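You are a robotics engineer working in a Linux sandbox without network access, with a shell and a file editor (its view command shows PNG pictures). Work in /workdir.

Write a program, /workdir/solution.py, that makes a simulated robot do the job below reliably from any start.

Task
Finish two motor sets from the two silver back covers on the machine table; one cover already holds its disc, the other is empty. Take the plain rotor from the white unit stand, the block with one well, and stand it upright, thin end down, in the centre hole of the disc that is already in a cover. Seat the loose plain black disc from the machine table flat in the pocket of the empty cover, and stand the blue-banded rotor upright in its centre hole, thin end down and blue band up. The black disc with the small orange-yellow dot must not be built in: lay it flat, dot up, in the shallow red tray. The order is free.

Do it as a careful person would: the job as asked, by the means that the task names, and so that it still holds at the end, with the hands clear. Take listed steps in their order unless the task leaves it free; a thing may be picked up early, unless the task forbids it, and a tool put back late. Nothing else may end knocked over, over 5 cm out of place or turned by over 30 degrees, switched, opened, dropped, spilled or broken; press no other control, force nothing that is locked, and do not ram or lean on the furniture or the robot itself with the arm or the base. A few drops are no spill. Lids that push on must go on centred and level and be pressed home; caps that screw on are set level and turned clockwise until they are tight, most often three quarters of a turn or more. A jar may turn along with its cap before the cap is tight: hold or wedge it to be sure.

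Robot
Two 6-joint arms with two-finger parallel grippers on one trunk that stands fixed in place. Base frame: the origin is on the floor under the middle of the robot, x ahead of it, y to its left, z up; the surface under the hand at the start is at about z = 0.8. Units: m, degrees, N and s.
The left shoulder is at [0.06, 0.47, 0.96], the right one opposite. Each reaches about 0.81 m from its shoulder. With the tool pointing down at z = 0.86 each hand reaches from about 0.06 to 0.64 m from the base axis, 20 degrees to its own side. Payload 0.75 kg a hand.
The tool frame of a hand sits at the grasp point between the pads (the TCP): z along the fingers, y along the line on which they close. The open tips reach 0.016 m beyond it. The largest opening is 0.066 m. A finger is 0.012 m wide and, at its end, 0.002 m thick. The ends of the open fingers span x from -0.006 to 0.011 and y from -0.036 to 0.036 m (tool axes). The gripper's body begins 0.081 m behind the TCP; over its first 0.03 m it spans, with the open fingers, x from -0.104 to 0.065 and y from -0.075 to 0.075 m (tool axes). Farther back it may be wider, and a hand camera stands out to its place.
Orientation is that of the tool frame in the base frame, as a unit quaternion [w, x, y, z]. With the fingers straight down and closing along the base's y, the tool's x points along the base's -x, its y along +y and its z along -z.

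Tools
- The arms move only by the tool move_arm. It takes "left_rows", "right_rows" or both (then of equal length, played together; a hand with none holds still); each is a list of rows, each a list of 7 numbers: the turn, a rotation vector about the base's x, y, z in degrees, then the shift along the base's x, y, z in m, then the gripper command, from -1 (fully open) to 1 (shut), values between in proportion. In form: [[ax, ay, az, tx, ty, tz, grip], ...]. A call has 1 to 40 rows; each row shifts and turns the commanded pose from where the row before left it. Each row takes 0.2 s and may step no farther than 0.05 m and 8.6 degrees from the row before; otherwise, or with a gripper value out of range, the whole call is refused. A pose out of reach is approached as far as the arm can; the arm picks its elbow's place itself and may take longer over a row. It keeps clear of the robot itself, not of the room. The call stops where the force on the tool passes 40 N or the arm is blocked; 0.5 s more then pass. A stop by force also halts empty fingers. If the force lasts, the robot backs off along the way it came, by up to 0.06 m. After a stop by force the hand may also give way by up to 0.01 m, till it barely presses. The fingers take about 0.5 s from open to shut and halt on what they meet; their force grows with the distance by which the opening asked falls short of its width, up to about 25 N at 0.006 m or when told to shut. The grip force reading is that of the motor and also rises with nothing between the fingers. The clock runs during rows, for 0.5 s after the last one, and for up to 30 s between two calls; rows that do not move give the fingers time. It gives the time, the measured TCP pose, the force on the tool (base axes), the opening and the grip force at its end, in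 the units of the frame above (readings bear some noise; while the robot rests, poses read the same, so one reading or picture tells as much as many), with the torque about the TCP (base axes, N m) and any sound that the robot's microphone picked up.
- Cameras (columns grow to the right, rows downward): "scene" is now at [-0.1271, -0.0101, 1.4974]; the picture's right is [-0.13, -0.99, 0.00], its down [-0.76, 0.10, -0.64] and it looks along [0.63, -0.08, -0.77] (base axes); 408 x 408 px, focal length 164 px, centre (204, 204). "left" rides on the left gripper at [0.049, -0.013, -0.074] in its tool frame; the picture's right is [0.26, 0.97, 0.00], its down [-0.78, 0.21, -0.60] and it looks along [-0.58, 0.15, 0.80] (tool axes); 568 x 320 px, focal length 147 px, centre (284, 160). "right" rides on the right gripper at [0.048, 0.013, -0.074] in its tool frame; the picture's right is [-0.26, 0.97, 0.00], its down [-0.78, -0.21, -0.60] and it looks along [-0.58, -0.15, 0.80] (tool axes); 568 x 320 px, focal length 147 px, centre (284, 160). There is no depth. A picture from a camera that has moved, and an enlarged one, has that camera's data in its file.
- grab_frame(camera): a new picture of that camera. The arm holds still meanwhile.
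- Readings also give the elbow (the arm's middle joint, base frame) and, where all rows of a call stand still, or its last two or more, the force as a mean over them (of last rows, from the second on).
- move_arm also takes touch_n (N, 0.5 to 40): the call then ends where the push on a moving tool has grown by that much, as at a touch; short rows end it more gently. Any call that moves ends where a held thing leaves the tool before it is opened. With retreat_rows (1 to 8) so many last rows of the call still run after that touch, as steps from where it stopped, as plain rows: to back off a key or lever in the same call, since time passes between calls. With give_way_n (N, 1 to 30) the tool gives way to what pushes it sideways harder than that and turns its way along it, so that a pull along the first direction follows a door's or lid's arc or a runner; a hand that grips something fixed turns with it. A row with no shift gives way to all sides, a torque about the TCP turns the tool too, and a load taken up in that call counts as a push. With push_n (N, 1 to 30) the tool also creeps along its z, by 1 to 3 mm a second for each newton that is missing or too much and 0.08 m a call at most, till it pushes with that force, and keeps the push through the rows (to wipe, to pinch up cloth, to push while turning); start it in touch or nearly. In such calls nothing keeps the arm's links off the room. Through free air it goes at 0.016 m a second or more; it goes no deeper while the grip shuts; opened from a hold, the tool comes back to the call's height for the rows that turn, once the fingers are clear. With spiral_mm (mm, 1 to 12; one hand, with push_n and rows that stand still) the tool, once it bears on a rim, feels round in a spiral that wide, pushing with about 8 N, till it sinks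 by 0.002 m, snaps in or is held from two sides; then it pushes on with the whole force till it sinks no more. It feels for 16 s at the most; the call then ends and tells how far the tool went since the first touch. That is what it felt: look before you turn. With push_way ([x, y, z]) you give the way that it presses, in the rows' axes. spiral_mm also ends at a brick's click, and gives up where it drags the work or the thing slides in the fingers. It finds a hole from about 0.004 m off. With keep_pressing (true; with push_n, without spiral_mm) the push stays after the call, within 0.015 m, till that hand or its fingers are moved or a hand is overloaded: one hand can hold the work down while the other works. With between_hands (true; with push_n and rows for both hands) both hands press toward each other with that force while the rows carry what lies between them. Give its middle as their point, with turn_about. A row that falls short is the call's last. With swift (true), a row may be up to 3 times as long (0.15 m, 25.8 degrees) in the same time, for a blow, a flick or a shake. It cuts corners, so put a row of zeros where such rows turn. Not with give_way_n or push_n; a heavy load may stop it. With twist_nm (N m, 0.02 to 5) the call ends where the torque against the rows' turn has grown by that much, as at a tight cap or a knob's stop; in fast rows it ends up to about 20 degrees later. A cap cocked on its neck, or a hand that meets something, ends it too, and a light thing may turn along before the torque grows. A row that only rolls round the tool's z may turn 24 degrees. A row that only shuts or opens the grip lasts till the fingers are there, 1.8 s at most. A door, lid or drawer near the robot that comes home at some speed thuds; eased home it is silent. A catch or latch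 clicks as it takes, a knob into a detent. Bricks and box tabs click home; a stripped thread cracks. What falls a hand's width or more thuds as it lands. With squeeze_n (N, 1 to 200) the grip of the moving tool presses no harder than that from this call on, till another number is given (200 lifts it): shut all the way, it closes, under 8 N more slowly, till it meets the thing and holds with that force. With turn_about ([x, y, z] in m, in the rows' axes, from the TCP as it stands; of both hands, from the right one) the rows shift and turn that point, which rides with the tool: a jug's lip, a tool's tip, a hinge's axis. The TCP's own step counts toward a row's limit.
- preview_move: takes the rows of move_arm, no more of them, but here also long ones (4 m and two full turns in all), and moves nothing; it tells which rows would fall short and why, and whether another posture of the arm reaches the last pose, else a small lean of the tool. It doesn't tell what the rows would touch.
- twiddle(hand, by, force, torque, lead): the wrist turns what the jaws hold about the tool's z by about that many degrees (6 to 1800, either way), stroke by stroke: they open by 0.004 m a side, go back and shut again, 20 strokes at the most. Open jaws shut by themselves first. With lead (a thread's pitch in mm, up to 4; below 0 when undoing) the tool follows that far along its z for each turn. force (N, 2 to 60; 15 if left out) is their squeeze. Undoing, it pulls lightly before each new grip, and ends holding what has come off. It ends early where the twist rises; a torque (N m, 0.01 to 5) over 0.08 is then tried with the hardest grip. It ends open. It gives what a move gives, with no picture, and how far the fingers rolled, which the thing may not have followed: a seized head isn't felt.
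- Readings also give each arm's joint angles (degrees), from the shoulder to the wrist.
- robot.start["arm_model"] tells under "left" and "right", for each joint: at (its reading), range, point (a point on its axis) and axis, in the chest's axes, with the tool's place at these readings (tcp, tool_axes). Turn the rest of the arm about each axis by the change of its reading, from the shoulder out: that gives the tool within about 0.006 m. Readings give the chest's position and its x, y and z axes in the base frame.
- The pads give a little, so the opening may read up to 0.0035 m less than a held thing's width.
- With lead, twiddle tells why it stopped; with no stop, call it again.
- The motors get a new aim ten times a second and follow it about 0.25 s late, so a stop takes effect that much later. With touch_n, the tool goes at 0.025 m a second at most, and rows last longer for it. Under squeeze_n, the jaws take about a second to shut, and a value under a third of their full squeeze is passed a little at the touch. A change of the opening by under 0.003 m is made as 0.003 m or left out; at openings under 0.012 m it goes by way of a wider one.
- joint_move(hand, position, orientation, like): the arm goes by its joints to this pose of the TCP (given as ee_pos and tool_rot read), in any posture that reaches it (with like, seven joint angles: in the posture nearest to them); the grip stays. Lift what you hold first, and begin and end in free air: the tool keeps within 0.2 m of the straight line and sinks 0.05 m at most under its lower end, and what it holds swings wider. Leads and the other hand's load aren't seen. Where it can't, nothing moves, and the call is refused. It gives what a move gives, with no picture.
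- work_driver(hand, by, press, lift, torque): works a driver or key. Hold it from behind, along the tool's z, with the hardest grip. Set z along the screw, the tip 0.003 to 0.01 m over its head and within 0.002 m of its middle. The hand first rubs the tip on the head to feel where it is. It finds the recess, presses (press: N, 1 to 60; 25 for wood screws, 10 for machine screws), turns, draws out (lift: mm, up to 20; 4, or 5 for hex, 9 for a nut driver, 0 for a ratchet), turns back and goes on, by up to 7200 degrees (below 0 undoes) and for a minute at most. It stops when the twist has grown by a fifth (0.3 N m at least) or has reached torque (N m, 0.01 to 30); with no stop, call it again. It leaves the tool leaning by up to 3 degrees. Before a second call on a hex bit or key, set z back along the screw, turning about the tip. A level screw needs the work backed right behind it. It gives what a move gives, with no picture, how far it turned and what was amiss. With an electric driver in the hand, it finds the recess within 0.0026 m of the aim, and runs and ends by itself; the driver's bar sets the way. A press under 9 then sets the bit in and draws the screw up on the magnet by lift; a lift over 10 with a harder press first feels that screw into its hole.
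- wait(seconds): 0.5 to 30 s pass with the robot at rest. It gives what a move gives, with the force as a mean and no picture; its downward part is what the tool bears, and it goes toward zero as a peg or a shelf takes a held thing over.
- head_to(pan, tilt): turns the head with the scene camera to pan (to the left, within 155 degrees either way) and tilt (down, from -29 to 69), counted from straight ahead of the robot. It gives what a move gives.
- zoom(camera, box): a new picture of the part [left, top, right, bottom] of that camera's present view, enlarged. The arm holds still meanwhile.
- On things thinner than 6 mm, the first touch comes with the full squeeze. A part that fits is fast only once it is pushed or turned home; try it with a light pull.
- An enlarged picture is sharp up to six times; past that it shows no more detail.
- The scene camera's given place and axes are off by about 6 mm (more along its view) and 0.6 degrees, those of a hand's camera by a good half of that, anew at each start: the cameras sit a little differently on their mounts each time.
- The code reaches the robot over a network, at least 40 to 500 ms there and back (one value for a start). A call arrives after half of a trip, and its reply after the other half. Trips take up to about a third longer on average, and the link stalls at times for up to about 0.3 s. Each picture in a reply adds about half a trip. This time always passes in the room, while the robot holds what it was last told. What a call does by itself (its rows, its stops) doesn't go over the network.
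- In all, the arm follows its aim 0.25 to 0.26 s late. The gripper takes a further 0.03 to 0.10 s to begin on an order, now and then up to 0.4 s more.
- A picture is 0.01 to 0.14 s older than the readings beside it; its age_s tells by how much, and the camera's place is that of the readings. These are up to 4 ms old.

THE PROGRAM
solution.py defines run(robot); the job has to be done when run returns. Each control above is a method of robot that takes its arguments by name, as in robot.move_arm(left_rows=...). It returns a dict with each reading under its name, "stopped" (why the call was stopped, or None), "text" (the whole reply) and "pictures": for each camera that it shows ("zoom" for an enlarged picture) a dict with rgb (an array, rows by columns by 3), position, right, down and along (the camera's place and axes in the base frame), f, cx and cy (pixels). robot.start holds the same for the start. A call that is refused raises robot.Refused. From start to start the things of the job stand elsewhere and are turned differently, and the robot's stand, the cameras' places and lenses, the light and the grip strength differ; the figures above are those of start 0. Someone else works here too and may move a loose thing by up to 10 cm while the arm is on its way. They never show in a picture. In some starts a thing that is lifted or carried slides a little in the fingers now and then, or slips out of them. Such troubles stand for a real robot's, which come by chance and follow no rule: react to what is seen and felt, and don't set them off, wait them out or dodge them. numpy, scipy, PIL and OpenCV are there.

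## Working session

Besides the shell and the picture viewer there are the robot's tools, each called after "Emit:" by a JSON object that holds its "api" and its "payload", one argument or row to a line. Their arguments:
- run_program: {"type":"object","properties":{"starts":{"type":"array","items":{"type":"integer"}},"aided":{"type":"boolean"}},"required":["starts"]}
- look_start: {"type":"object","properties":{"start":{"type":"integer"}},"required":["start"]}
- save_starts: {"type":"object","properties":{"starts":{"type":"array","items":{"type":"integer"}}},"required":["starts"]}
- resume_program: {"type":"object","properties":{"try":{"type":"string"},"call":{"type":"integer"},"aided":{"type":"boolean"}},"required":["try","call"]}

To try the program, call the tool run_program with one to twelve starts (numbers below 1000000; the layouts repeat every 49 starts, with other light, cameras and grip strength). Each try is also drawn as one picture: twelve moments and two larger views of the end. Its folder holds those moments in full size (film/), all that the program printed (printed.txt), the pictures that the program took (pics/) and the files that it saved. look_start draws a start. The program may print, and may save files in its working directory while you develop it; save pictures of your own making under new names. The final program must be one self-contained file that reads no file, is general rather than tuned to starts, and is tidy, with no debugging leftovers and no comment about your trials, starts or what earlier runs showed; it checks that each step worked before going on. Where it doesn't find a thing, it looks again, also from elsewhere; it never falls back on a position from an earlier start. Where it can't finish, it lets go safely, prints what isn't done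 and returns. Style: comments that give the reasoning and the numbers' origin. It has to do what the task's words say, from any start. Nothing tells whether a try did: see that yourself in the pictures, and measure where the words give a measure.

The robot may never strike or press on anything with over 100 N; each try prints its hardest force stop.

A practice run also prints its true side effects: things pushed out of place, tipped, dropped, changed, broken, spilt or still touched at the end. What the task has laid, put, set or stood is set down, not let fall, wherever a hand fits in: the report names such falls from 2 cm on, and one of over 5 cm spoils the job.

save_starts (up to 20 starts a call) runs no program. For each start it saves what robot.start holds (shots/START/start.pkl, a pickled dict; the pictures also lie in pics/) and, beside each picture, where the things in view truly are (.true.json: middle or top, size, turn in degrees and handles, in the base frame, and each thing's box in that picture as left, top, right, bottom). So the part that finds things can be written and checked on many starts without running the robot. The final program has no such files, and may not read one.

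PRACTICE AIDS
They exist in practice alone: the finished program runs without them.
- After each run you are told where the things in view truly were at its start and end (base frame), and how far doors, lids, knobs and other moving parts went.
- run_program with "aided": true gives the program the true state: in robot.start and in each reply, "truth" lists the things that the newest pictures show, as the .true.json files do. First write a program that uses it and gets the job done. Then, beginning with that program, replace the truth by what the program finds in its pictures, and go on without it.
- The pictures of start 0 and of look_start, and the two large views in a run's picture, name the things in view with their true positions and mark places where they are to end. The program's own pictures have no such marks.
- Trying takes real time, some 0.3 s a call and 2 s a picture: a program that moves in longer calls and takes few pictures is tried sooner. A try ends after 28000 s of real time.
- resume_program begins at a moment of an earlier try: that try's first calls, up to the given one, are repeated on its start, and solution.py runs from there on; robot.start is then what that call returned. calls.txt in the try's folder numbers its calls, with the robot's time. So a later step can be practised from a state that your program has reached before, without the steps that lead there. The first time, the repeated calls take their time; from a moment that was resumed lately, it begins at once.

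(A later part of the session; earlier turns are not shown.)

```bash
cd /workdir/dev; wc -l parts/*.py; ls; ls /workdir/runs | tail -20
```

```text
  178 parts/10_geometry.py
  122 parts/20_pictures.py
  288 parts/30_shapes.py
  148 parts/40_belief.py
  220 parts/50_arm.py
  397 parts/60_world.py
  229 parts/70_plans.py
  394 parts/80_job.py
 1976 total
__pycache__
base.py
build.sh
cal.py
ed.py
fing.py
fing2.py
hooks.py
lg.sh
lib.py
m1.py
m2.py
m3.py
mkx.py
mont.py
off.py
parts
parts_024
parts_026
plot.py
pnp.py
show.py
st.sh
t10.py
t11.py
t12.py
t13.py
t14.py
t15.py
t16.py
t17.py
t18.py
t19.py
t20.py
t21.py
t22.py
t23.py
t24.py
t25.py
t26.py
t6.py
t7.py
t8.py
t9.py
vis0.py
x_fric.py
x_lift.py
x_scatter.py
x_slide.py
025_start13
025_start14
025_start15
025_start8
026_start16
026_start17
026_start18
026_start19
026_start20
026_start21
026_start22
026_start23
027_start22
028_start20
028_start22
028_start5
029_start1
029_start2
029_start3
029_start4
```

```bash
cd /workdir/dev; cat parts/00*.py parts/10_geometry.py parts/20_pictures.py parts/30_shapes.py 2>/dev/null
```

```text
import collections
import contextlib
import functools
import itertools

import cv2
import numpy as np
from scipy.spatial.transform import Rotation

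MM = 0.001
DEG = np.pi / 180
UP = np.array([0.0, 0.0, 1.0])
TABLE_Z = 0.8           # as the task gives it; the filter refines it


class Trouble(Exception):
    """A step did not come out as it should; the text says what was seen."""


# ---------------------------------------------------------------- geometry

def rot(vector):
    """Rotation matrix of a rotation vector."""
    return cv2.Rodrigues(np.asarray(vector, float))[0]


def rotvec(matrix):
    """Rotation vector of a rotation matrix (the direct form is exact for small turns)."""
    cos = (np.trace(matrix) - 1) / 2
    if cos < -0.9:
        return Rotation.from_matrix(matrix).as_rotvec()
    skew = (matrix - matrix.T)[[2, 0, 1], [1, 2, 0]] / 2
    sin = np.linalg.norm(skew)
    return skew * (np.arctan2(sin, cos) / sin if sin > 1e-9 else 1.0)


def unit(v):
    return np.asarray(v, float) / np.linalg.norm(v, axis=-1, keepdims=True)


def frame(place=(0, 0, 0), axes=None):
    pose = np.eye(4)
    pose[:3, 3] = place
    if axes is not None:
        pose[:3, :3] = axes
    return pose


def inverse(pose):
    return frame(-pose[:3, :3].T @ pose[:3, 3], pose[:3, :3].T)


def apply(pose, points):
    return np.asarray(points) @ pose[:3, :3].T + pose[:3, 3]


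def nudged(pose, twist):
    """The pose shifted by twist[:3] and turned about its own origin by twist[3:]."""
    return frame(pose[:3, 3] + twist[:3], rot(twist[3:]) @ pose[:3, :3])


def shifted(pose, shift):
    return frame(pose[:3, 3] + shift, pose[:3, :3])


def upright_at(pose):
    """A frame with the base's axes at the origin of a pose, in that pose's coordinates."""
    return frame(axes=pose[:3, :3].T)


def twist_between(start, end):
    return np.r_[end[:3, 3] - start[:3, 3], rotvec(end[:3, :3] @ start[:3, :3].T)]


def spreads(shift_mm, turn_degrees):
    """Spread of a twist: three shifts and three turns, each given once for all or singly."""
    return np.r_[np.ones(3) * shift_mm * MM, np.ones(3) * turn_degrees * DEG]


def attitude(heading, lean):
    """Tool axes with the fingers leaning from straight down toward a heading, the jaws level.

    With a positive lean the hand's camera is on the low side and looks under what is held.
    """
    return rot(heading * UP) @ rot([0, -lean, 0]) @ np.diag([-1.0, 1.0, -1.0])


def bearing(v):
    return np.arctan2(v[1], v[0])


def angle_about(axis, start, end):
    """The turn about an axis that brings one direction nearest to another."""
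    return np.arctan2(np.linalg.det([axis, start, end]), start @ end - (axis @ start) * (axis @ end))


def tilt_of(pose):
    return np.arccos(np.clip(pose[2, 2], -1, 1))


def circle(count):
    """Level unit vectors all round."""
    angles = np.arange(count) * 2 * np.pi / count
    return np.stack([np.cos(angles), np.sin(angles), 0 * angles], 1)


class Chain:
    """One arm's kinematics in the base frame, from the model that the robot reports."""

    JOINTS = [0, 1, 3, 4, 5, 6]     # the third of the seven readings is a fixed joint

    def __init__(self, start, side):
        model = start["arm_model"][side]
        chest = np.array(start["chest position"])
        self.at = np.radians(model["at"])[self.JOINTS]
        self.points = np.array(model["point"])[self.JOINTS] + chest
        self.axes = unit(np.array(model["axis"])[self.JOINTS])
        left, _, right = np.linalg.svd(np.array(model["tool_axes"]).T)
        self.tool = frame(np.array(model["tcp"]) + chest, left @ right)
        self.shoulder = self.points[1]
        self.range = np.radians(model["range"])[self.JOINTS]
        # Plans keep off the joint stops, off the stretched elbow (straight at 11 degrees) and
        # off the straight wrist, where the robot's own solver would flip the forearm.
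        self.roomy = self.range + np.array([4, -4]) * DEG
        self.roomy[2, 0] = 24 * DEG
        self.roomy[3] = -140 * DEG, 140 * DEG
        self.roomy[4, 0] = 16 * DEG

    def forward(self, joints):
        """Tool pose, and the place and direction of each joint's axis."""
        turn, shift = np.eye(3), np.zeros(3)
        points, axes = np.empty((6, 3)), np.empty((6, 3))
        for i in range(6):
            points[i], axes[i] = turn @ self.points[i] + shift, turn @ self.axes[i]
            turn = turn @ rot(self.axes[i] * (joints[i] - self.at[i]))
            shift = points[i] - turn @ self.points[i]
        return frame(shift, turn) @ self.tool, points, axes

    def pose(self, joints):
        return self.forward(joints)[0]

    def jacobian(self, joints):
        pose, points, axes = self.forward(joints)
        return pose, np.vstack([np.cross(axes, pose[:3, 3] - points).T, axes.T])

    def torques(self, joints, load):
        """Gravity's torque on each joint (N m): of the arm itself, and of a load (kg) at the TCP.

        The masses of upper arm, forearm and hand are those usual for an arm of this build.
        """
        pose, points, axes = self.forward(joints)
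        shoulder, elbow, wrist = points[[1, 2, 4]]
        places = np.array([0.26 * shoulder + 0.74 * elbow, 0.37 * elbow + 0.63 * wrist,
                           (wrist + pose[:3, 3]) / 2, pose[:3, 3]])
        per_kg = (np.cross(places[:, None] - points, -9.81 * UP) * axes).sum(2)
        per_kg[0, 2:] = per_kg[1, 3:] = 0
        return np.array([0.79, 0.74, 0.7]) @ per_kg[:3], load * per_kg[3]

    def solve(self, goal):
        """Joint angles for a tool pose, elbow up and wrist bent forward; None if out of reach.

        The wrist's three axes meet in a point, so each joint in turn has one thing to aim.
        """
        shoulder, elbow, wrist = self.points[[1, 2, 4]]
        target = apply(goal @ inverse(self.tool), wrist) - shoulder
        upper, fore = np.linalg.norm([elbow - shoulder, wrist - elbow], axis=1)
        cos_bend = (target @ target - upper ** 2 - fore ** 2) / (2 * upper * fore)
        if abs(cos_bend) > 1:
            return None
        joints = self.at.copy()
        joints[2] += np.arccos(cos_bend) - angle_about(self.axes[2], elbow - shoulder, wrist - elbow)
        for i, column in ((0, None), (1, None), (3, 2), (4, 2), (5, 0)):
            pose, points, axes = self.forward(joints)
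            now, wanted = (points[4] - shoulder, target) if i < 2 else (pose[:3, column], goal[:3, column])
            joints[i] += angle_about(axes[i], now, wanted)
        return (joints + np.pi) % (2 * np.pi) - np.pi


# ---------------------------------------------------------------- pictures

# What an edge of an outline looks like. The first three have a sign: the named quantity grows
# along the edge's normal. Polished steel mirrors its surroundings, so its edges have none.
BRIGHTER, BLUER, REDDER, ANY_EDGE = range(4)

# Colours at the level of View, where the table is at about 150; wide enough for a colour cast.
COLOURS = {
    "black": lambda r, g, b: r + g + b < 3 * 65,
    "bright": lambda r, g, b: r + g + b > 3 * 100,
    "red": lambda r, g, b: r > 1.35 * g + 5,
    "blue": lambda r, g, b: (b > 1.35 * r + 12) & (b > 1.08 * g),
    "yellow": lambda r, g, b: (r > 1.3 * b + 25) & (g > b + 15),
}


def sample(image, pixels):
    """Bilinear samples at an (n, m, 2) array of pixels."""
    pixels = pixels.astype(np.float32)
    return cv2.remap(image, pixels[..., 0], pixels[..., 1], cv2.INTER_LINEAR)


class View:
    """A picture with its camera's data."""

    def __init__(self, picture):
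        self.rgb, self.f = picture["rgb"], picture["f"]
        self.centre = np.array([picture["cx"], picture["cy"]]) - 0.5    # as an array index
        self.size = np.array(self.rgb.shape[1::-1])
        left, _, right = np.linalg.svd(np.stack([picture[k] for k in ("right", "down", "along")], 1))
        self.read_pose = frame(picture["position"], left @ right)
        # Scaled to a fixed level, so that thresholds hold in any light.
        self.level = 150 / max(np.percentile(self.rgb[::4, ::4].mean(2), 80), 60)
        self.hidden = np.zeros(self.rgb.shape[:2], np.uint8)    # where the fingers are
        self._gradients, self._fields = {}, {}

    def project(self, points):
        return self.centre + self.f * points[..., :2] / np.maximum(points[..., 2:], 1e-3)

    def pixel_rates(self, points, origin):
        """How the pixels of points move with a twist of their body about origin: (n, 2, 6)."""
        rates = np.zeros((len(points), 2, 3))
        rates[:, 0, 0] = rates[:, 1, 1] = 1
        rates[:, :, 2] = -points[:, :2] / points[:, 2:]
        rates *= (self.f / points[:, 2])[:, None, None]
        return np.concatenate([rates, np.cross((points - origin)[:, None], rates)], 2)

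    def shows(self, pixels, border=3):
        inside = ((pixels > border) & (pixels < self.size - 1 - border)).all(-1)
        u, v = np.clip(np.rint(pixels), 0, self.size - 1).astype(int).T
        return inside & (self.hidden[v, u] == 0)

    def share(self, colour, points):
        """What share of the points that show has this colour; none if hardly any show."""
        pixels = self.project(points)
        u, v = np.rint(pixels[self.shows(pixels)]).astype(int).T
        return COLOURS[colour](*(self.rgb[v, u] * self.level).T).mean() if len(u) > 5 else 0.0

    def gradients(self, blur):
        """Gradients (along u, along v) of brightness, blueness and redness."""
        if blur not in self._gradients:
            rgb = (self.rgb * self.level).astype(np.float32)
            red, green, blue = cv2.split(cv2.GaussianBlur(rgb, (0, 0), blur))
            layers = cv2.merge([(red + green + blue) / 3, blue - red, red - green])
            self._gradients[blur] = [cv2.Sobel(layers, cv2.CV_32F, *way, scale=blur / 8)
                                     for way in ((1, 0), (0, 1))]
        return self._gradients[blur]

    def field(self, look, blur):
        """Edge directions as two layers, of length near 1 on clear edges and near 0 on grain."""
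        if (look, blur) not in self._fields:
            du, dv = self.gradients(blur)
            if look == ANY_EDGE:    # the doubled angle takes the sign away
                size = (du ** 2 + dv ** 2).sum(2) + 3.0 ** 2
                layers = (du ** 2 - dv ** 2).sum(2) / size, 2 * (du * dv).sum(2) / size
            else:
                du, dv = du[..., look], dv[..., look]
                size = np.sqrt(du ** 2 + dv ** 2 + 5.0 ** 2)
                layers = du / size, dv / size
            self._fields[look, blur] = layers
        return self._fields[look, blur]

    def score_shifts(self, pixels, normals, looks, reach, blur, stride):
        """How well an outline lies on edges (1: all of it) at each shift up to reach pixels."""
        steps = int(np.ceil(reach / stride))
        pad = steps * stride
        total = np.zeros((2 * steps + 1, 2 * steps + 1), np.float32)
        doubled = np.stack([normals[:, 0] ** 2 - normals[:, 1] ** 2, 2 * normals.prod(1)], 1)
        weights = np.where((looks == ANY_EDGE)[:, None], doubled, normals).astype(np.float32)
        centres = np.rint(pixels).astype(int)
        first = np.maximum(0, -((centres - pad) // stride))     # clip the window to the picture
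        last = np.minimum(2 * steps, (self.size - 1 - centres + pad) // stride) + 1
        low, high = centres - pad + first * stride, centres - pad + (last - 1) * stride + 1
        for look, weight, a, b, c, d in itertools.compress(zip(looks, weights, first, last, low, high),
                                                           (last > first).all(1)):
            for layer, factor in zip(self.field(look, blur), weight):
                total[a[1]:b[1], a[0]:b[0]] += factor * layer[c[1]:d[1]:stride, c[0]:d[0]:stride]
        offsets = np.arange(-pad, pad + 1, stride)
        return total / len(pixels), np.stack(np.meshgrid(offsets, offsets), -1)

    def find_edges(self, pixels, normals, looks, reach):
        """Distance along each normal to the best edge within reach, and whether there is one."""
        steps = np.arange(-reach, reach + 0.1, 0.5)
        line = pixels[:, None] + normals[:, None] * steps[:, None]
        du, dv = (sample(layers, line) for layers in self.gradients(1.0))
        nu, nv = normals[:, 0, None, None], normals[:, 1, None, None]
        across, along = du * nu + dv * nv, du * nv - dv * nu
        rows, layer, signless = np.arange(len(pixels)), np.minimum(looks, 2), looks == ANY_EDGE
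        across, along = (np.where(signless[:, None], np.linalg.norm(g, axis=2), g[rows, :, layer])
                         for g in (across, along))
        middle = across[:, 1:-1]
        peak = ((middle >= across[:, :-2]) & (middle >= across[:, 2:]) & (middle > 3.5)
                & (np.abs(along[:, 1:-1]) < 0.4 * middle + 1))
        # Reflections inside steel are often stronger than its outline, so strength counts
        # little there and nearness decides.
        merit = np.where(signless[:, None], np.minimum(middle, 10), np.minimum(middle, 30))
        best = (peak * merit / (1 + (steps[1:-1] / reach) ** 2)).argmax(1)
        a, b, c = (across[rows, best + k] for k in range(3))
        fraction = np.clip((a - c) / np.minimum(2 * (a - 2 * b + c), -1e-6), -0.5, 0.5)
        return steps[best + 1] + 0.5 * fraction, peak[rows, best]


# ---------------------------------------------------------------- shapes
# The parts' sizes were measured on enlarged pictures. An outline is a table with one row per
# edge point: place (3), tangent (3), direction in which the look grows (3), look (1).

def edge_rows(points, tangents, outward, look):
    rows = np.empty((len(points), 10))
    rows[:, :3], rows[:, 3:6], rows[:, 6:9], rows[:, 9] = points, tangents, outward, look
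    return rows


def ring(radius, height, count, look, sign=1):
    outward = circle(count)
    tangents = outward[:, [1, 0, 2]] * [-1, 1, 0]
    return edge_rows(radius * outward + height * UP, tangents, sign * outward, look)


def segment(start, end, count, outward, look):
    points = start + (np.arange(count)[:, None] + 0.5) / count * (end - start)
    return edge_rows(points, unit(end - start), outward, look)


def prism_rim(corners, height, look):
    """Top rim of an upright prism, its corners given counterclockwise; a point every 7 mm."""
    corners = np.c_[corners, np.full(len(corners), height)]
    return np.vstack([segment(a, b, round(np.linalg.norm(b - a) / (7 * MM)), unit(np.cross(b - a, UP)), look)
                      for a, b in zip(corners, np.roll(corners, -1, 0))])


def facing(rim, eye):
    """Which rows of an upright wall's rim lie on the side toward the eye."""
    return ((eye - rim[:, :3])[:, :2] * rim[:, 6:8]).sum(1) > 0


def wall_outline(rim, depth, eye):
    """Outline of an upright body from its top rim: the near side shows the foot instead."""
    rim = rim.copy()
    rim[facing(rim, eye), 2] -= depth
    return rim


def rectangle(half_x, half_y):
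    return np.array([[half_x, half_y], [-half_x, half_y], [-half_x, -half_y], [half_x, -half_y]])


def patch(radii, height):
    """Points on level rings, where a colour is looked for."""
    return np.vstack([radius * MM * circle(60) + height * UP for radius in radii])


def behind(cylinders, points, eye):
    """Which points are hidden from the eye by coaxial cylinders (bottom, top, radius)."""
    ray = eye - points + 1e-9
    a, b = (ray[:, :2] ** 2).sum(1), (ray[:, :2] * points[:, :2]).sum(1)
    hidden = np.zeros(len(points), bool)
    for bottom, top, radius in cylinders:
        slack = 0.2 * MM        # so that a body does not hide its own outline
        square = b ** 2 - a * ((points[:, :2] ** 2).sum(1) - (radius - slack) ** 2)
        root = np.sqrt(np.maximum(square, 0))
        ends = (np.array([[bottom + slack], [top - slack]]) - points[:, 2]) / ray[:, 2]
        enter = np.maximum(np.maximum((-b - root) / a, ends.min(0)), 0)
        hidden |= (square > 0) & (enter < np.minimum(np.minimum((root - b) / a, ends.max(0)), 1))
    return hidden


def gap_from(*beyond):
    """Distance from a body, given how far points lie beyond its bounds; negative inside."""
    beyond = np.column_stack(beyond)
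    return np.linalg.norm(np.maximum(beyond, 0), axis=1) + np.minimum(beyond.max(1), 0)


class Shape:
    """cylinders hide what is behind them; colour is found at the points of spots; yaws is
    how many turns a search tries, spread over the angle after which the shape repeats; misfit
    is the share by which a fitted outline may be off in size."""

    cylinders, colour, spots, yaws, misfit = [], None, None, [0.0], 0.003

    @classmethod
    def bare(cls, rows, pose, screens=()):
        """The rows that a camera sees past the shape itself and past screens (pose, cylinders)."""
        eye = inverse(pose)[:3, 3]
        for into, cylinders in [(np.eye(4), cls.cylinders), *screens]:
            rows = rows[~behind(cylinders, apply(into, rows[:, :3]), apply(into, eye))]
        return rows

    @classmethod
    def edges(cls, pose, screens=()):
        return cls.bare(cls.outline(inverse(pose)[:3, 3]), pose, screens)

    @classmethod
    def has_colour(cls, view, pose, screens=()):
        return not cls.colour or view.share(cls.colour, apply(pose, cls.bare(cls.spots, pose, screens))) > 0.4

    @classmethod
    def gap(cls, points):
        radii, z = np.hypot(points[:, 0], points[:, 1]), points[:, 2]
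        return np.min([gap_from(radii - radius, np.maximum(bottom - z, z - top))
                       for bottom, top, radius in cls.cylinders], 0)

    @classmethod
    def surface(cls):
        """Points that stand for the shape when it is carried."""
        return np.vstack([radius * circle(12) + z * UP for *ends, radius in cls.cylinders for z in ends])


class Disc(Shape):
    """Black disc with a bright hub. Its origin is the middle of its top face."""

    RADIUS, THICKNESS, HUB, MASS = 29.5 * MM, 9 * MM, 9 * MM, 0.15
    cylinders = [(-THICKNESS, 0, RADIUS)]
    colour, spots = "black", patch(range(12, 28, 2), 0)
    rim, hub = ring(RADIUS, 0, 64, BRIGHTER), ring(HUB, 0, 40, BRIGHTER, -1)
    resting = frame((0, 0, TABLE_Z + THICKNESS))

    @classmethod
    def outline(cls, eye):
        return np.vstack([wall_outline(cls.rim, cls.THICKNESS, eye), cls.hub])


class SeatedDisc(Disc):
    """In a pocket's shade the black rim does not show; the hub does."""

    @classmethod
    def outline(cls, eye):
        return cls.hub


class Cover(Shape):
    """Square cover with cut corners, a round boss and a pocket. Origin: the middle of its foot."""

    HALF, CORNER, PLATE, TOP = 40 * MM, 26.1 * MM, 20 * MM, 24 * MM
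    FLOOR, POCKET, MOUTH = 13 * MM, 31.5 * MM, 32.7 * MM
    yaws, resting = np.arange(0, 90, 15) * DEG, frame((0, 0, TABLE_Z))
    rim = prism_rim([(HALF, CORNER), (CORNER, HALF), (-CORNER, HALF), (-HALF, CORNER), (-HALF, -CORNER),
                     (-CORNER, -HALF), (CORNER, -HALF), (HALF, -CORNER)], PLATE, ANY_EDGE)
    mouth = ring(MOUTH, TOP, 32, ANY_EDGE)
    seat = frame((0, 0, FLOOR + Disc.THICKNESS))

    @classmethod
    def outline(cls, eye):
        return np.vstack([wall_outline(cls.rim, cls.PLATE, eye), cls.mouth])

    @classmethod
    def gap(cls, points):
        across = np.abs(points[:, :2])
        corner = (across.sum(1) - cls.HALF - cls.CORNER) / np.sqrt(2)
        return gap_from(np.maximum(across.max(1) - cls.HALF, corner), points[:, 2] - cls.TOP)


class EmptyCover(Cover):
    """The bearing on the pocket's floor is matt: hole, light ring, dark seal, light ring."""

    bearing = np.vstack([ring(radius * MM, Cover.FLOOR, 24, BRIGHTER, sign)
                         for radius, sign in ((6.8, 1), (9.2, -1), (11.9, 1))])

    @classmethod
    def outline(cls, eye):
        points = cls.bearing[:, :3]
        at_mouth = points + (eye - points) * (cls.TOP - cls.FLOOR) / (eye[2] - cls.FLOOR)
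        return np.vstack([super().outline(eye), cls.bearing[np.hypot(*at_mouth[:, :2].T) < cls.POCKET]])


class Rotor(Shape):
    """Stepped steel shaft. Origin: the middle of its thick body; z points from the thin end."""

    FOOT, RADIUS, MASS = -67 * MM, 20 * MM, 0.65
    cylinders = (np.array([(0, 24, 6), (24, 30, 8.5), (30, 36, 12), (36, 98, 20), (98, 104, 11),
                           (104, 160, 9.5)]) * MM + [FOOT, FOOT, 0])
    yaws, resting = np.arange(0, 360, 7.5) * DEG, frame((0, 0, TABLE_Z + RADIUS), rot([0, np.pi / 2, 0]))
    foot, on_foot = frame(FOOT * UP), frame(-FOOT * UP)     # the foot in the rotor's frame, and the reverse
    misfit = 0.03       # as the light falls, the end plates show one edge or the other
    # The chamfered foot, two steps, the body's end plates and its seam, the chamfered top.
    rims = np.vstack([ring(radius * MM, (height - 67) * MM, count, ANY_EDGE) for height, radius, count in (
        (0, 5, 16), (24, 8.5, 12), (30, 12, 12), (36, 20, 24), (38.2, 20, 20), (67, 20, 24), (95.8, 20, 20),
        (98, 20, 24), (160, 8.5, 12))])
    flank = np.vstack([segment(np.array([radius, 0, bottom + MM]), np.array([radius, 0, top - MM]), count, UP, 0)
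                       for (bottom, top, radius), count in zip(cylinders, (12, 2, 2, 18, 1, 12))])

    @classmethod
    def outline(cls, eye):
        radii, heights = cls.flank[:, :1], cls.flank[:, 2:3]
        grazing = np.arccos(np.minimum(radii / np.hypot(eye[0], eye[1]), 1))
        rows = [cls.rims]
        for angles in (bearing(eye) - grazing, bearing(eye) + grazing):     # where the sight grazes it
            outward = np.c_[np.cos(angles), np.sin(angles), 0 * angles]
            rows.append(edge_rows(radii * outward + heights * UP, UP, outward, ANY_EDGE))
        return np.vstack(rows)

    @classmethod
    def heights_for(cls, width):
        """Heights on the axis, about 12 mm apart, at which the rotor is nearest to this width."""
        misses = np.abs(2 * cls.cylinders[:, 2] - width)
        return [height for bottom, top, _ in cls.cylinders[misses < misses.min() + 3.5 * MM]
                for height in np.arange(bottom + 4 * MM, top, 12 * MM)]


class BlueRotor(Rotor):
    BAND = Rotor.FOOT + 108 * MM, Rotor.FOOT + 118.5 * MM
    colour, spots = "blue", patch([9.6], np.mean(BAND) + MM)
    band = np.vstack([ring(9.6 * MM, height, 24, BLUER) for height in BAND])
    band[:, 6:9] = np.repeat([UP, -UP], 24, 0)

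    @classmethod
    def outline(cls, eye):
        return np.vstack([super().outline(eye), cls.band])


class Stand(Shape):
    """White block with the well in its middle. Origin: the middle of its foot."""

    HALF, TOP = 55 * MM, 68 * MM
    cylinders = [(0, TOP, HALF)]
    colour, spots = "bright", patch([35, 45], TOP)
    yaws, resting = np.arange(0, 90, 10) * DEG, frame((0, 0, TABLE_Z))
    rim = prism_rim(rectangle(HALF, HALF), TOP, ANY_EDGE)
    seat = frame((0, 0, TOP + 31 * MM))     # the rotor's body, 62 mm long, rests on the top

    @classmethod
    def outline(cls, eye):
        return np.vstack([wall_outline(cls.rim, cls.TOP, eye), cls.rim[facing(cls.rim, eye)]])

    @classmethod
    def gap(cls, points):
        return gap_from(np.abs(points[:, :2]) - cls.HALF, points[:, 2] - cls.TOP)


class Tray(Shape):
    """Shallow red tray. Origin: the middle of its foot."""

    HALF, TOP, FLOOR, WALL = np.array([78, 73]) * MM, 30 * MM, 4 * MM, 4 * MM
    colour, spots = "red", patch([20, 40, 60], 10 * MM)
    yaws, resting = np.arange(0, 180, 10) * DEG, frame((0, 0, TABLE_Z))
    rim = prism_rim(rectangle(*HALF), TOP, REDDER)
    rim = rim[(np.abs(rim[:, :2]) < HALF - 10 * MM).any(1)]     # the corners are round

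    @classmethod
    def outline(cls, eye):
        return wall_outline(cls.rim, cls.TOP, eye) * ([1] * 6 + [-1] * 3 + [1])

    @classmethod
    def holds(cls, pose):
        """Whether a disc at this pose is in the tray. Beside it, it would be far farther out."""
        return (np.abs(pose[:2, 3]) < cls.HALF - Disc.RADIUS / 2).all() and pose[2, 3] < cls.TOP

    @classmethod
    def gap(cls, points):
        beyond = gap_from(np.abs(points[:, :2]) - cls.HALF)
        return gap_from(np.maximum(beyond, -beyond - cls.WALL), points[:, 2] - cls.TOP)


class Gripper:
    """The hand in its tool frame; a finger's y counts outward from its pad."""

    TIP, TIP_X = 15.5 * MM, (-4 * MM, 6.4 * MM)
    POINT = frame((np.mean(TIP_X), 0, TIP))     # the end of the shut fingers
    PAD = 3 * MM * UP                           # where a rotor's axis passes between them
    # The three straight edges of a fingertip that the hand's camera sees, and their outsides.
    EDGES = np.array([[(6.44, 2.09, 15), (10.34, 10.77, -5), (1, 0, 0)],
                      [(5, 0, 15.42), (-2.5, 0, 15.5), (0, -0.5, 1)],
                      [(-3.96, 0.11, 14), (-11.4, 2.14, -6), (-1, -0.5, 0)]]) * MM
    TAPER = np.array([[(-4, 0, 15.5), (-4, 2, 15.5), (6.4, 2, 15.5), (6.4, 0, 15.5)],
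                      [(-27, 4, -55), (-27, 30, -55), (20, 31, -55), (20, 4, -55)]]) * MM
    # With its bow and its slide, this is what a finger hides from the camera.
    HULL = np.vstack([*TAPER, np.array([(20, 41, -41), (22, 50, -66), (-27, 0, -80)]) * MM])
    # Spheres of 12 mm that fill the body, the bracket behind it and the camera.
    BODY = np.array([(*point, 12) for point in itertools.chain(
        itertools.product((-23, 0, 23), range(-63, 64, 21), (-87, -105, -122)),
        itertools.product((-92, -70, -48), (-18, 0, 18), (-97, -122)),
        itertools.product((40, 54), (-15, 0, 15), (-78, -95)))]) * MM

    @staticmethod
    def on_both(points, opening):
        return [(points + [0, opening / 2, 0]) * [1, side, 1] for side in (1, -1)]

    @classmethod
    def outline(cls, opening):
        return np.vstack([segment(*(line + [0, opening / 2, 0]) * [1, side, 1], 10, outward * [1, side, 1], BRIGHTER)
                          for side in (1, -1) for line, outward in zip(cls.EDGES[:, :2], cls.EDGES[:, 2])])

    @classmethod
    def fingers(cls, opening):
        """Points along the fingers' edges."""
        shares = np.array([0, 0.06, 0.12, 0.2, 0.3, 0.4, 0.55, 0.7, 0.85, 1])[:, None, None]
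        corners = cls.TAPER[0] + shares * (cls.TAPER[1] - cls.TAPER[0])
        points = np.concatenate([corners, (corners + np.roll(corners, 1, 1)) / 2]).reshape(-1, 3)
        return np.vstack(cls.on_both(points, opening))
```

```bash
cd /workdir/dev; cat parts/40_belief.py parts/50_arm.py
```

```text
# ---------------------------------------------------------------- what is known, and how well

class Belief:
    """A Kalman filter over named blocks of small corrections."""

    def __init__(self):
        self.mean, self.cov, self.blocks = np.zeros(0), np.zeros((0, 0)), {}

    def reset(self, key, sigma):
        """Make a block zero, with this spread and no tie to the others."""
        if key not in self.blocks:
            self.blocks[key] = np.arange(len(sigma)) + len(self.mean)
            self.mean, self.cov = np.pad(self.mean, (0, len(sigma))), np.pad(self.cov, (0, len(sigma)))
        self.fade(key, 0, sigma)

    def fade(self, key, keep, sigma):
        """Keep this share of a block; the rest becomes unknown again, with spread sigma."""
        index = self.blocks[key]
        self.mean[index] *= keep
        self.cov[index] *= keep
        self.cov[:, index] *= keep
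        self.loosen(key, np.sqrt(1 - keep ** 2) * np.asarray(sigma))

    def loosen(self, key, sigma):
        index = self.blocks[key]
        self.cov[index, index] += np.square(sigma)

    def __getitem__(self, key):
        return self.mean[self.blocks[key]]

    def linearise(self, pose_of, keys):
        """A pose that depends on these blocks, and the Jacobian of its twist."""
        pose, jacobian = pose_of(), np.zeros((6, len(self.mean)))
        for i in np.concatenate([self.blocks[key] for key in keys]):
            self.mean[i] += 1e-5
            jacobian[:, i] = twist_between(pose, pose_of()) / 1e-5
            self.mean[i] -= 1e-5
        return pose, jacobian

    def update(self, pose_of, keys, fit):
        """Take in a fitted outline. Iterated, because the arms' errors reach several degrees."""
        before = self.mean.copy()
        for _ in range(3):
            pose, jacobian = self.linearise(pose_of, keys)
            rows = fit.rows @ jacobian
            news = fit.values - fit.rows @ twist_between(fit.pose, pose) + rows @ (self.mean - before)
            gain = np.linalg.solve(rows @ self.cov @ rows.T + np.eye(len(rows)), rows @ self.cov).T
            self.mean = before + gain @ news
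        keep = np.eye(len(self.mean)) - gain @ rows
        self.cov = keep @ self.cov @ keep.T + gain @ gain.T


class Fit:
    """An outline laid on a picture's edges, starting from a pose in the camera's frame.

    outline_at(pose) gives the rows that show; prior and spread are the expected pose and the
    covariance of its twist. Afterwards rows @ twist = values is what the edges say, in units
    of their own uncertainty, and support is the share of the outline that lies on an edge.
    """

    EDGE_NOISE = 0.8    # px; more than the grain gives, as neighbouring errors go together

    def __init__(self, view, outline_at, pose, prior, spread, misfit):
        self.support, self.count, self.pose = 0.0, 0, pose
        weight = np.linalg.inv(spread + 1e-12 * np.eye(6))
        for reach in (5, 3.5, 2.5, 2, 2):
            points, pixels, normals, looks = in_picture(view, outline_at(self.pose), self.pose)
            if len(points) < 12:
                return
            offset, found = view.find_edges(pixels, normals, looks, reach)
            rates = np.einsum("nk,nkj->nj", normals, view.pixel_rates(points, self.pose[:3, 3]))
            away, step = twist_between(prior, self.pose), np.zeros(6)
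            for _ in range(4):      # Cauchy weights leave out edges that belong to other things
                trust = found / (1 + ((offset - rates @ step) / (0.3 * reach)) ** 2)
                weighted = rates.T * trust / self.EDGE_NOISE ** 2
                step = np.linalg.solve(weighted @ rates + weight, weighted @ offset - weight @ away)
            self.pose, offset = nudged(self.pose, step), offset - rates @ step
        on_edge = found & (np.abs(offset) < 1.0 + 0.15 * MM * view.f / self.pose[2, 3])
        self.support, self.count = on_edge.mean(), int(on_edge.sum())
        away = twist_between(prior, self.pose)
        self.surprise = np.sqrt(away @ weight @ away)
        # Errors that all points share: the model's own (0.1 mm, 0.3 degrees), its misfit (which
        # reads as distance, or as a lean toward the eye), the picture's centre and the blur's
        # bias (0.25 px each).
        sight = self.pose[:3, 3]
        shared = np.c_[rates * spreads(0.1, 0.3), misfit * rates[:, :3] @ sight,
                       misfit * rates[:, 3:] @ np.cross(unit(sight), self.pose[:3, 2]),
                       0.25 * normals, np.full(len(normals), 0.25)]
        noise = np.diag(self.EDGE_NOISE ** 2 / np.maximum(trust, 1e-6)) + shared @ shared.T
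        white = np.linalg.solve(np.linalg.cholesky(noise), np.c_[rates, offset])
        basis, self.rows = np.linalg.qr(white[:, :6])
        self.values = basis.T @ white[:, 6]


def in_picture(view, rows, pose, anywhere=False):
    """Camera points, pixels, pixel normals and looks of those rows that the picture shows."""
    points = apply(pose, rows[:, :3])
    pixels = view.project(points)
    along, outward = (view.project(points + 1e-4 * rows[:, k:k + 3] @ pose[:3, :3].T) - pixels
                      for k in (3, 6))
    normals = unit(along[:, ::-1] * [1, -1] + 1e-12)
    normals *= np.where((normals * outward).sum(1) < 0, -1, 1)[:, None]
    shown = (view.shows(pixels) | anywhere) & (points[:, 2] > 0.02)
    return points[shown], pixels[shown], normals[shown], rows[shown, 9].astype(int)


def search(view, outline_at, pose, spread, tries=80):
    """Where the outline lies best, as (score, pose) with the best first.

    All shifts in the picture that the spread allows are scored; what the spread leaves open
    besides (distance, tilt) is drawn at random, as often as it changes the outline's shape.
    """
    points = in_picture(view, outline_at(pose), pose)[0]
    if len(points) < 12:
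        return []
    rates = view.pixel_rates(points, pose[:3, 3])
    mean_rate = rates.mean(0)
    shift_cov = mean_rate @ spread @ mean_rate.T + np.eye(2)
    by_shift = spread @ mean_rate.T @ np.linalg.inv(shift_cov)
    rest = spread - by_shift @ mean_rate @ spread
    values, vectors = np.linalg.eigh(rest)
    root = vectors * np.sqrt(np.maximum(values, 0))
    change = np.sqrt(((rates @ root) ** 2).sum() / len(points))     # px
    blur = 2.0 if view.f / pose[2, 3] > 2000 else 1.2               # finer than 0.5 mm a pixel?
    reach = min(3.5 * np.sqrt(np.linalg.eigvalsh(shift_cov)[1]) + 2, 160)
    draws = np.random.default_rng(0).normal(size=(int(np.clip(4 * change ** 2, 1, tries)), 6))
    draws[0] = 0
    found = []
    for draw in draws:
        guess = nudged(pose, root @ draw)
        _, pixels, normals, looks = in_picture(view, outline_at(guess), guess)
        if len(pixels) < 0.6 * len(points):
            continue
        scores, shifts = view.score_shifts(pixels, normals, looks, reach, blur, round(blur))
        scores -= 0.004 * ((shifts @ np.linalg.inv(shift_cov)) * shifts).sum(-1)    # prefer the near
        best = np.unravel_index(scores.argmax(), scores.shape)
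        found.append((scores[best], nudged(guess, by_shift @ shifts[best])))
    return sorted(found, key=lambda entry: -entry[0])


def best_fit(view, outline_at, pose, spread, misfit=Shape.misfit):
    """The best supported fit among the search's best guesses, or None."""
    fits = [Fit(view, outline_at, guess, pose, spread, misfit)
            for _, guess in search(view, outline_at, pose, spread)[:6]]
    fits = [fit for fit in fits if fit.count >= 12]
    return max(fits, key=lambda fit: fit.support - 0.004 * fit.surprise ** 2, default=None)


# ---------------------------------------------------------------- one arm

class Arm:
    """Where the tool truly is, and how to bring it somewhere in spite of the joints' friction.

    The joints read wrong by a fixed angle each (zero), the tool lies a little off even then
    (wander), and the camera sits a little off its place (mount). All three are in the belief.
    """

    # Friction holds a joint until the command leads it by this much, either way. The
    # shoulder's grows with its torque.
    PLAY = np.array([0.14, 0.45, 0.42, 0.18, 0.24, 0.2]) * DEG
    PLAY_PER_NM = np.array([0, 0.12, 0, 0.1, 0, 0]) * DEG
    # How far a joint sinks under a load's torque, and under the arm's own, which is mostly balanced.
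    GIVE_PER_NM = np.array([0, 0.38, 0.2, 0.8, 0.5, 0.5]) * DEG
    OWN_GIVE_PER_NM = np.array([0, 0.19, 0.06, 0.8, 0.45, 0]) * DEG
    # A rotor is near the payload. Above about 11.3 N m (as Chain.torques counts them) the
    # shoulder still holds and sinks, but no longer rises.
    SHOULDER_LIMIT = 10.7
    # A joint that is moved at all sticks again about this far from where it should.
    SCATTER = np.array([0.06, 0.11, 0.12, 0.2, 0.2, 0.18]) * DEG
    # Spreads, from the errors that the task states: 2 to 6 degrees at the tool, most of it
    # in the roll of the forearm; 3 mm and 0.3 degrees at the camera.
    ZERO = np.array([1.5, 1.0, 1.2, 3.5, 1.5, 1.5]) * DEG
    WANDER, MOUNT = spreads(1.2, 0.5), spreads(2.5, 0.3)

    def __init__(self, robot, belief, side):
        self.robot, self.belief, self.side = robot, belief, side
        self.chain = Chain(robot.start, side)
        self.keys = [(side, "zero"), (side, "wander"), (side, "mount")]
        for key, sigma in zip(self.keys, (self.ZERO, self.WANDER, self.MOUNT)):
            belief.reset(key, sigma)
        self.read_pose = self.reading(robot.start)
        self.mount = inverse(self.read_pose) @ View(robot.start["pictures"][side]).read_pose
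        self.friction, self.limit = np.ones(6), self.SHOULDER_LIMIT
        self.grip, self.held, self.held_width = -1.0, None, 0.0
        self.note(robot.start)
        self.take_over()

    def take_over(self):
        """At the start and after a stop the command counts from the measured pose, though the arm
        has already sunk: by about 0.7 of its sag, as friction bears the rest."""
        sag = twist_between(self.read_pose, self.chain.pose(self.aim(self.joints)))
        self.command, self.bias = self.read_pose, -0.7 * self.as_bias(sag)

    def as_bias(self, twist):
        """The bias of the command is a shift, and a turn in the tool's own axes."""
        return np.r_[twist[:3], twist[3:] @ self.read_pose[:3, :3]]

    def reading(self, reply):
        w, x, y, z = reply[self.side + "_tool_rot"]
        return frame(reply[self.side + "_ee_pos"], Rotation.from_quat([x, y, z, w]).as_matrix())

    def note(self, reply):
        pose = self.reading(reply)
        travel = np.linalg.norm(twist_between(self.read_pose, pose) * [1, 1, 1, 0.2, 0.2, 0.2])
        self.belief.fade(self.keys[1], np.exp(-travel / 0.25), self.WANDER)
        # The joints are reported to 0.1 degrees, which is a millimetre at the tool; the pose,
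        # good to 0.1 mm and 0.07 degrees, supplies the finer part.
        rounded = np.radians(reply[self.side + "_joint angles"])[Chain.JOINTS]
        rough, jacobian = self.chain.jacobian(rounded)
        spread = np.diag(spreads(0.1, 0.07) ** 2) / (0.03 * DEG) ** 2
        self.joints = rounded + jacobian.T @ np.linalg.solve(jacobian @ jacobian.T + spread,
                                                             twist_between(rough, pose))
        self.read_pose = pose
        self.opening = reply[self.side + "_gripper_width"]

    def tool_at(self, joints):
        return nudged(self.chain.pose(joints + self.belief[self.keys[0]]), self.belief[self.keys[1]])

    @property
    def tool(self):
        return self.tool_at(self.joints)

    @property
    def camera_in_tool(self):
        return nudged(self.mount, self.belief[self.keys[2]])

    def in_range(self, joints, leeway=0.0):
        low, high = self.chain.roomy.T
        return ((joints > low - leeway) & (joints < high + leeway)).all()

    def joints_for(self, goal, leeway=0.0):
        """The readings at which the tool truly is at the goal, or None if there are none."""
        joints = self.chain.solve(nudged(goal, -self.belief[self.keys[1]]))
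        if joints is None:
            return None
        joints = joints - self.belief[self.keys[0]]
        return joints if self.in_range(joints, leeway) else None

    def torques(self, joints, thing=None):
        thing = thing or self.held
        return self.chain.torques(joints, thing.shape.MASS if thing else 0.0)

    def overload(self, joints, thing=None):
        """By how much the shoulder is too weak to rise here with a thing (or with what it holds)."""
        return sum(self.torques(joints, thing))[1] - self.limit

    def can_go(self, joints, onward):
        return onward[1] >= joints[1] or self.overload(joints) < 0

    def aim(self, joints, way=0.0):
        """The command that holds the joints at these readings, or draws them along a way."""
        own, load = self.torques(joints)
        sag = self.OWN_GIVE_PER_NM * own + self.GIVE_PER_NM * load
        return joints - sag + way * self.friction * (self.PLAY + self.PLAY_PER_NM * np.abs(own + load))

    def send(self, aims):
        """Command these joint angles, a row each."""
        rows = []
        for aim in aims:
            goal = shifted(self.chain.pose(aim), self.bias[:3]) @ frame(axes=rot(self.bias[3:]))
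            step = twist_between(self.command, goal)
            parts = int(max(np.linalg.norm(step[:3]) / 0.048, np.linalg.norm(step[3:]) / (8.3 * DEG))) + 1
            rows += [[*(step[3:] / parts / DEG).tolist(), *(step[:3] / parts).tolist(), self.grip]] * parts
            self.command = goal
        for first in range(0, len(rows), 40):
            reply = self.robot.move_arm(**{self.side + "_rows": rows[first:first + 40]})
            self.note(reply)
            if reply["stopped"]:
                self.take_over()
                raise Trouble(f"the {self.side} arm stopped: {reply['stopped']}")

    def follow(self, path, learn=True):
        """Go through these joint readings.

        Each joint's command leads it by its play and its sag. At the end the lead is taken
        back, or the joint would creep on. What is still missing then corrects the lead.
        """
        path = np.vstack([self.joints, path])
        ways = np.tanh(np.diff(path, axis=0) / (0.01 * DEG))
        aims = [self.aim(joints, way) for joints, way in zip(path[1:], ways)]
        self.send([self.aim(path[0], 0.8 * ways[0]), *aims, aims[-1], self.aim(path[-1])])
        short = (path[-1] - self.joints) * np.abs(ways[-1])
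        if short[1] < -1.5 * DEG and self.overload(self.joints) > -1.5:     # it stalls sooner than thought
            self.limit += min(0, self.overload(self.joints) - 0.4)
        elif learn:
            if np.abs(path[-1] - path[0]).max() < 2 * DEG:  # the sag is unchanged, so doubt the friction too
                play = np.abs(aims[-1] - self.aim(path[-1])) + 0.1 * DEG
                self.friction = np.clip(self.friction + 0.25 * ways[-1] * short / play, 0.7, 1.4)
                short = 0.6 * short
            self.bias = self.bias + self.as_bias(self.chain.jacobian(self.joints)[1] @ (0.7 * short))
            self.bias = np.clip(self.bias, -spreads((25, 25, 45), 6), spreads(25, 6))

    def miss(self, joints, part, goal):
        """What a part (a frame in the tool) lacks of a goal, as a twist, and its Jacobian.

        Discs and rotors are round, so a turn about the part's z does not count as a miss.
        """
        tool, jacobian = self.tool_at(joints), self.chain.jacobian(joints + self.belief[self.keys[0]])[1]
        pose = tool @ part
        jacobian[:3] += np.cross(jacobian[3:].T, pose[:3, 3] - tool[:3, 3]).T
        return np.r_[goal[:3, 3] - pose[:3, 3], np.cross(pose[:3, 2], goal[:3, 2])], jacobian

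    def step_by(self, chosen, error, jacobian, tolerance):
        """The step of some joints that best removes an error, and what it is expected to leave."""
        error, rates = error / tolerance, jacobian * chosen / tolerance[:, None]
        step = np.linalg.solve(rates.T @ rates + np.eye(6) / (3 * DEG) ** 2, rates.T @ error)
        return step, ((error - rates @ step) ** 2).sum() + ((rates * self.SCATTER) ** 2).sum()

    def line(self, part, goal, step=10 * MM, tolerance=spreads(0.1, (0.1, 0.1, 3)), learn=True):
        """Bring a part straight to a goal. Where the shoulder cannot rise, the hand swings
        round the part's axis, which lets the elbow do the lifting."""
        start = self.tool @ part
        twist = self.miss(self.joints, part, goal)[0]
        count = int(max(np.linalg.norm(twist[:3]) / step, np.linalg.norm(twist[3:]) / (3 * DEG))) + 1
        path = [self.joints]
        for k in range(count):
            waypoint = nudged(start, twist * (k + 1) / count)
            for chosen in (1, 1, 1, 1, 1, 1), (1, 0, 1, 1, 1, 1):
                joints = path[-1]
                for _ in range(3):
                    joints = joints + self.step_by(chosen, *self.miss(joints, part, waypoint), tolerance)[0]
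                if self.can_go(path[-1], joints):
                    break
            if not self.in_range(joints, 10 * DEG):
                raise Trouble(f"the {self.side} arm does not reach")
            path.append(joints)
        self.follow(path[1:], learn)

    def shift(self, shift, **options):
        part = upright_at(self.tool)
        self.line(part, shifted(self.tool @ part, shift), **options)

    def edge_toward(self, part, goal, tolerance):
        """A small move, by those joints whose help is worth more than their scatter."""
        miss = self.miss(self.joints, part, goal)
        options = [self.step_by(chosen, *miss, tolerance) for chosen in itertools.product((0, 1), repeat=6)][1:]
        ends = (self.joints + step for step, _ in sorted(options, key=lambda option: option[1]))
        self.follow([next(end for end in ends if self.can_go(self.joints, end))])

    def settle(self, part, goal, tolerance, tries=6):
        """Correct until a part is within the tolerance of its goal; whether it is."""
        for count in range(tries + 1):
            error = self.miss(self.joints, part, goal)[0] / tolerance
            if max(np.hypot(*error[:2]), np.abs(error[2:]).max()) < 1:
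                return True
            if count < tries:
                self.edge_toward(part, goal, tolerance)
        return False

    def arc(self, part):
        """How a part moves for each unit that the shoulder alone raises it."""
        rates = self.miss(self.joints, part, self.tool)[1][:3, 1]
        return rates / rates[2]

    def dip(self, part, goal):
        """Lower a part to a goal's height by the shoulder alone, on its known arc.

        Two joints never break free together, and the part would stray by 2 mm on the way.
        """
        error, jacobian = self.miss(self.joints, part, goal)
        self.follow([self.joints + np.eye(6)[1] * max(error[2] / jacobian[2, 1], 0.1 * DEG)], learn=False)

    def set_jaws(self, opening):
        """Open to a width, or shut with 0. The command is linear from 66 mm to nothing."""
        self.grip = float(np.clip(1 - opening / (33 * MM), -1, 1))
        self.send([self.aim(self.joints)] * 4)
```

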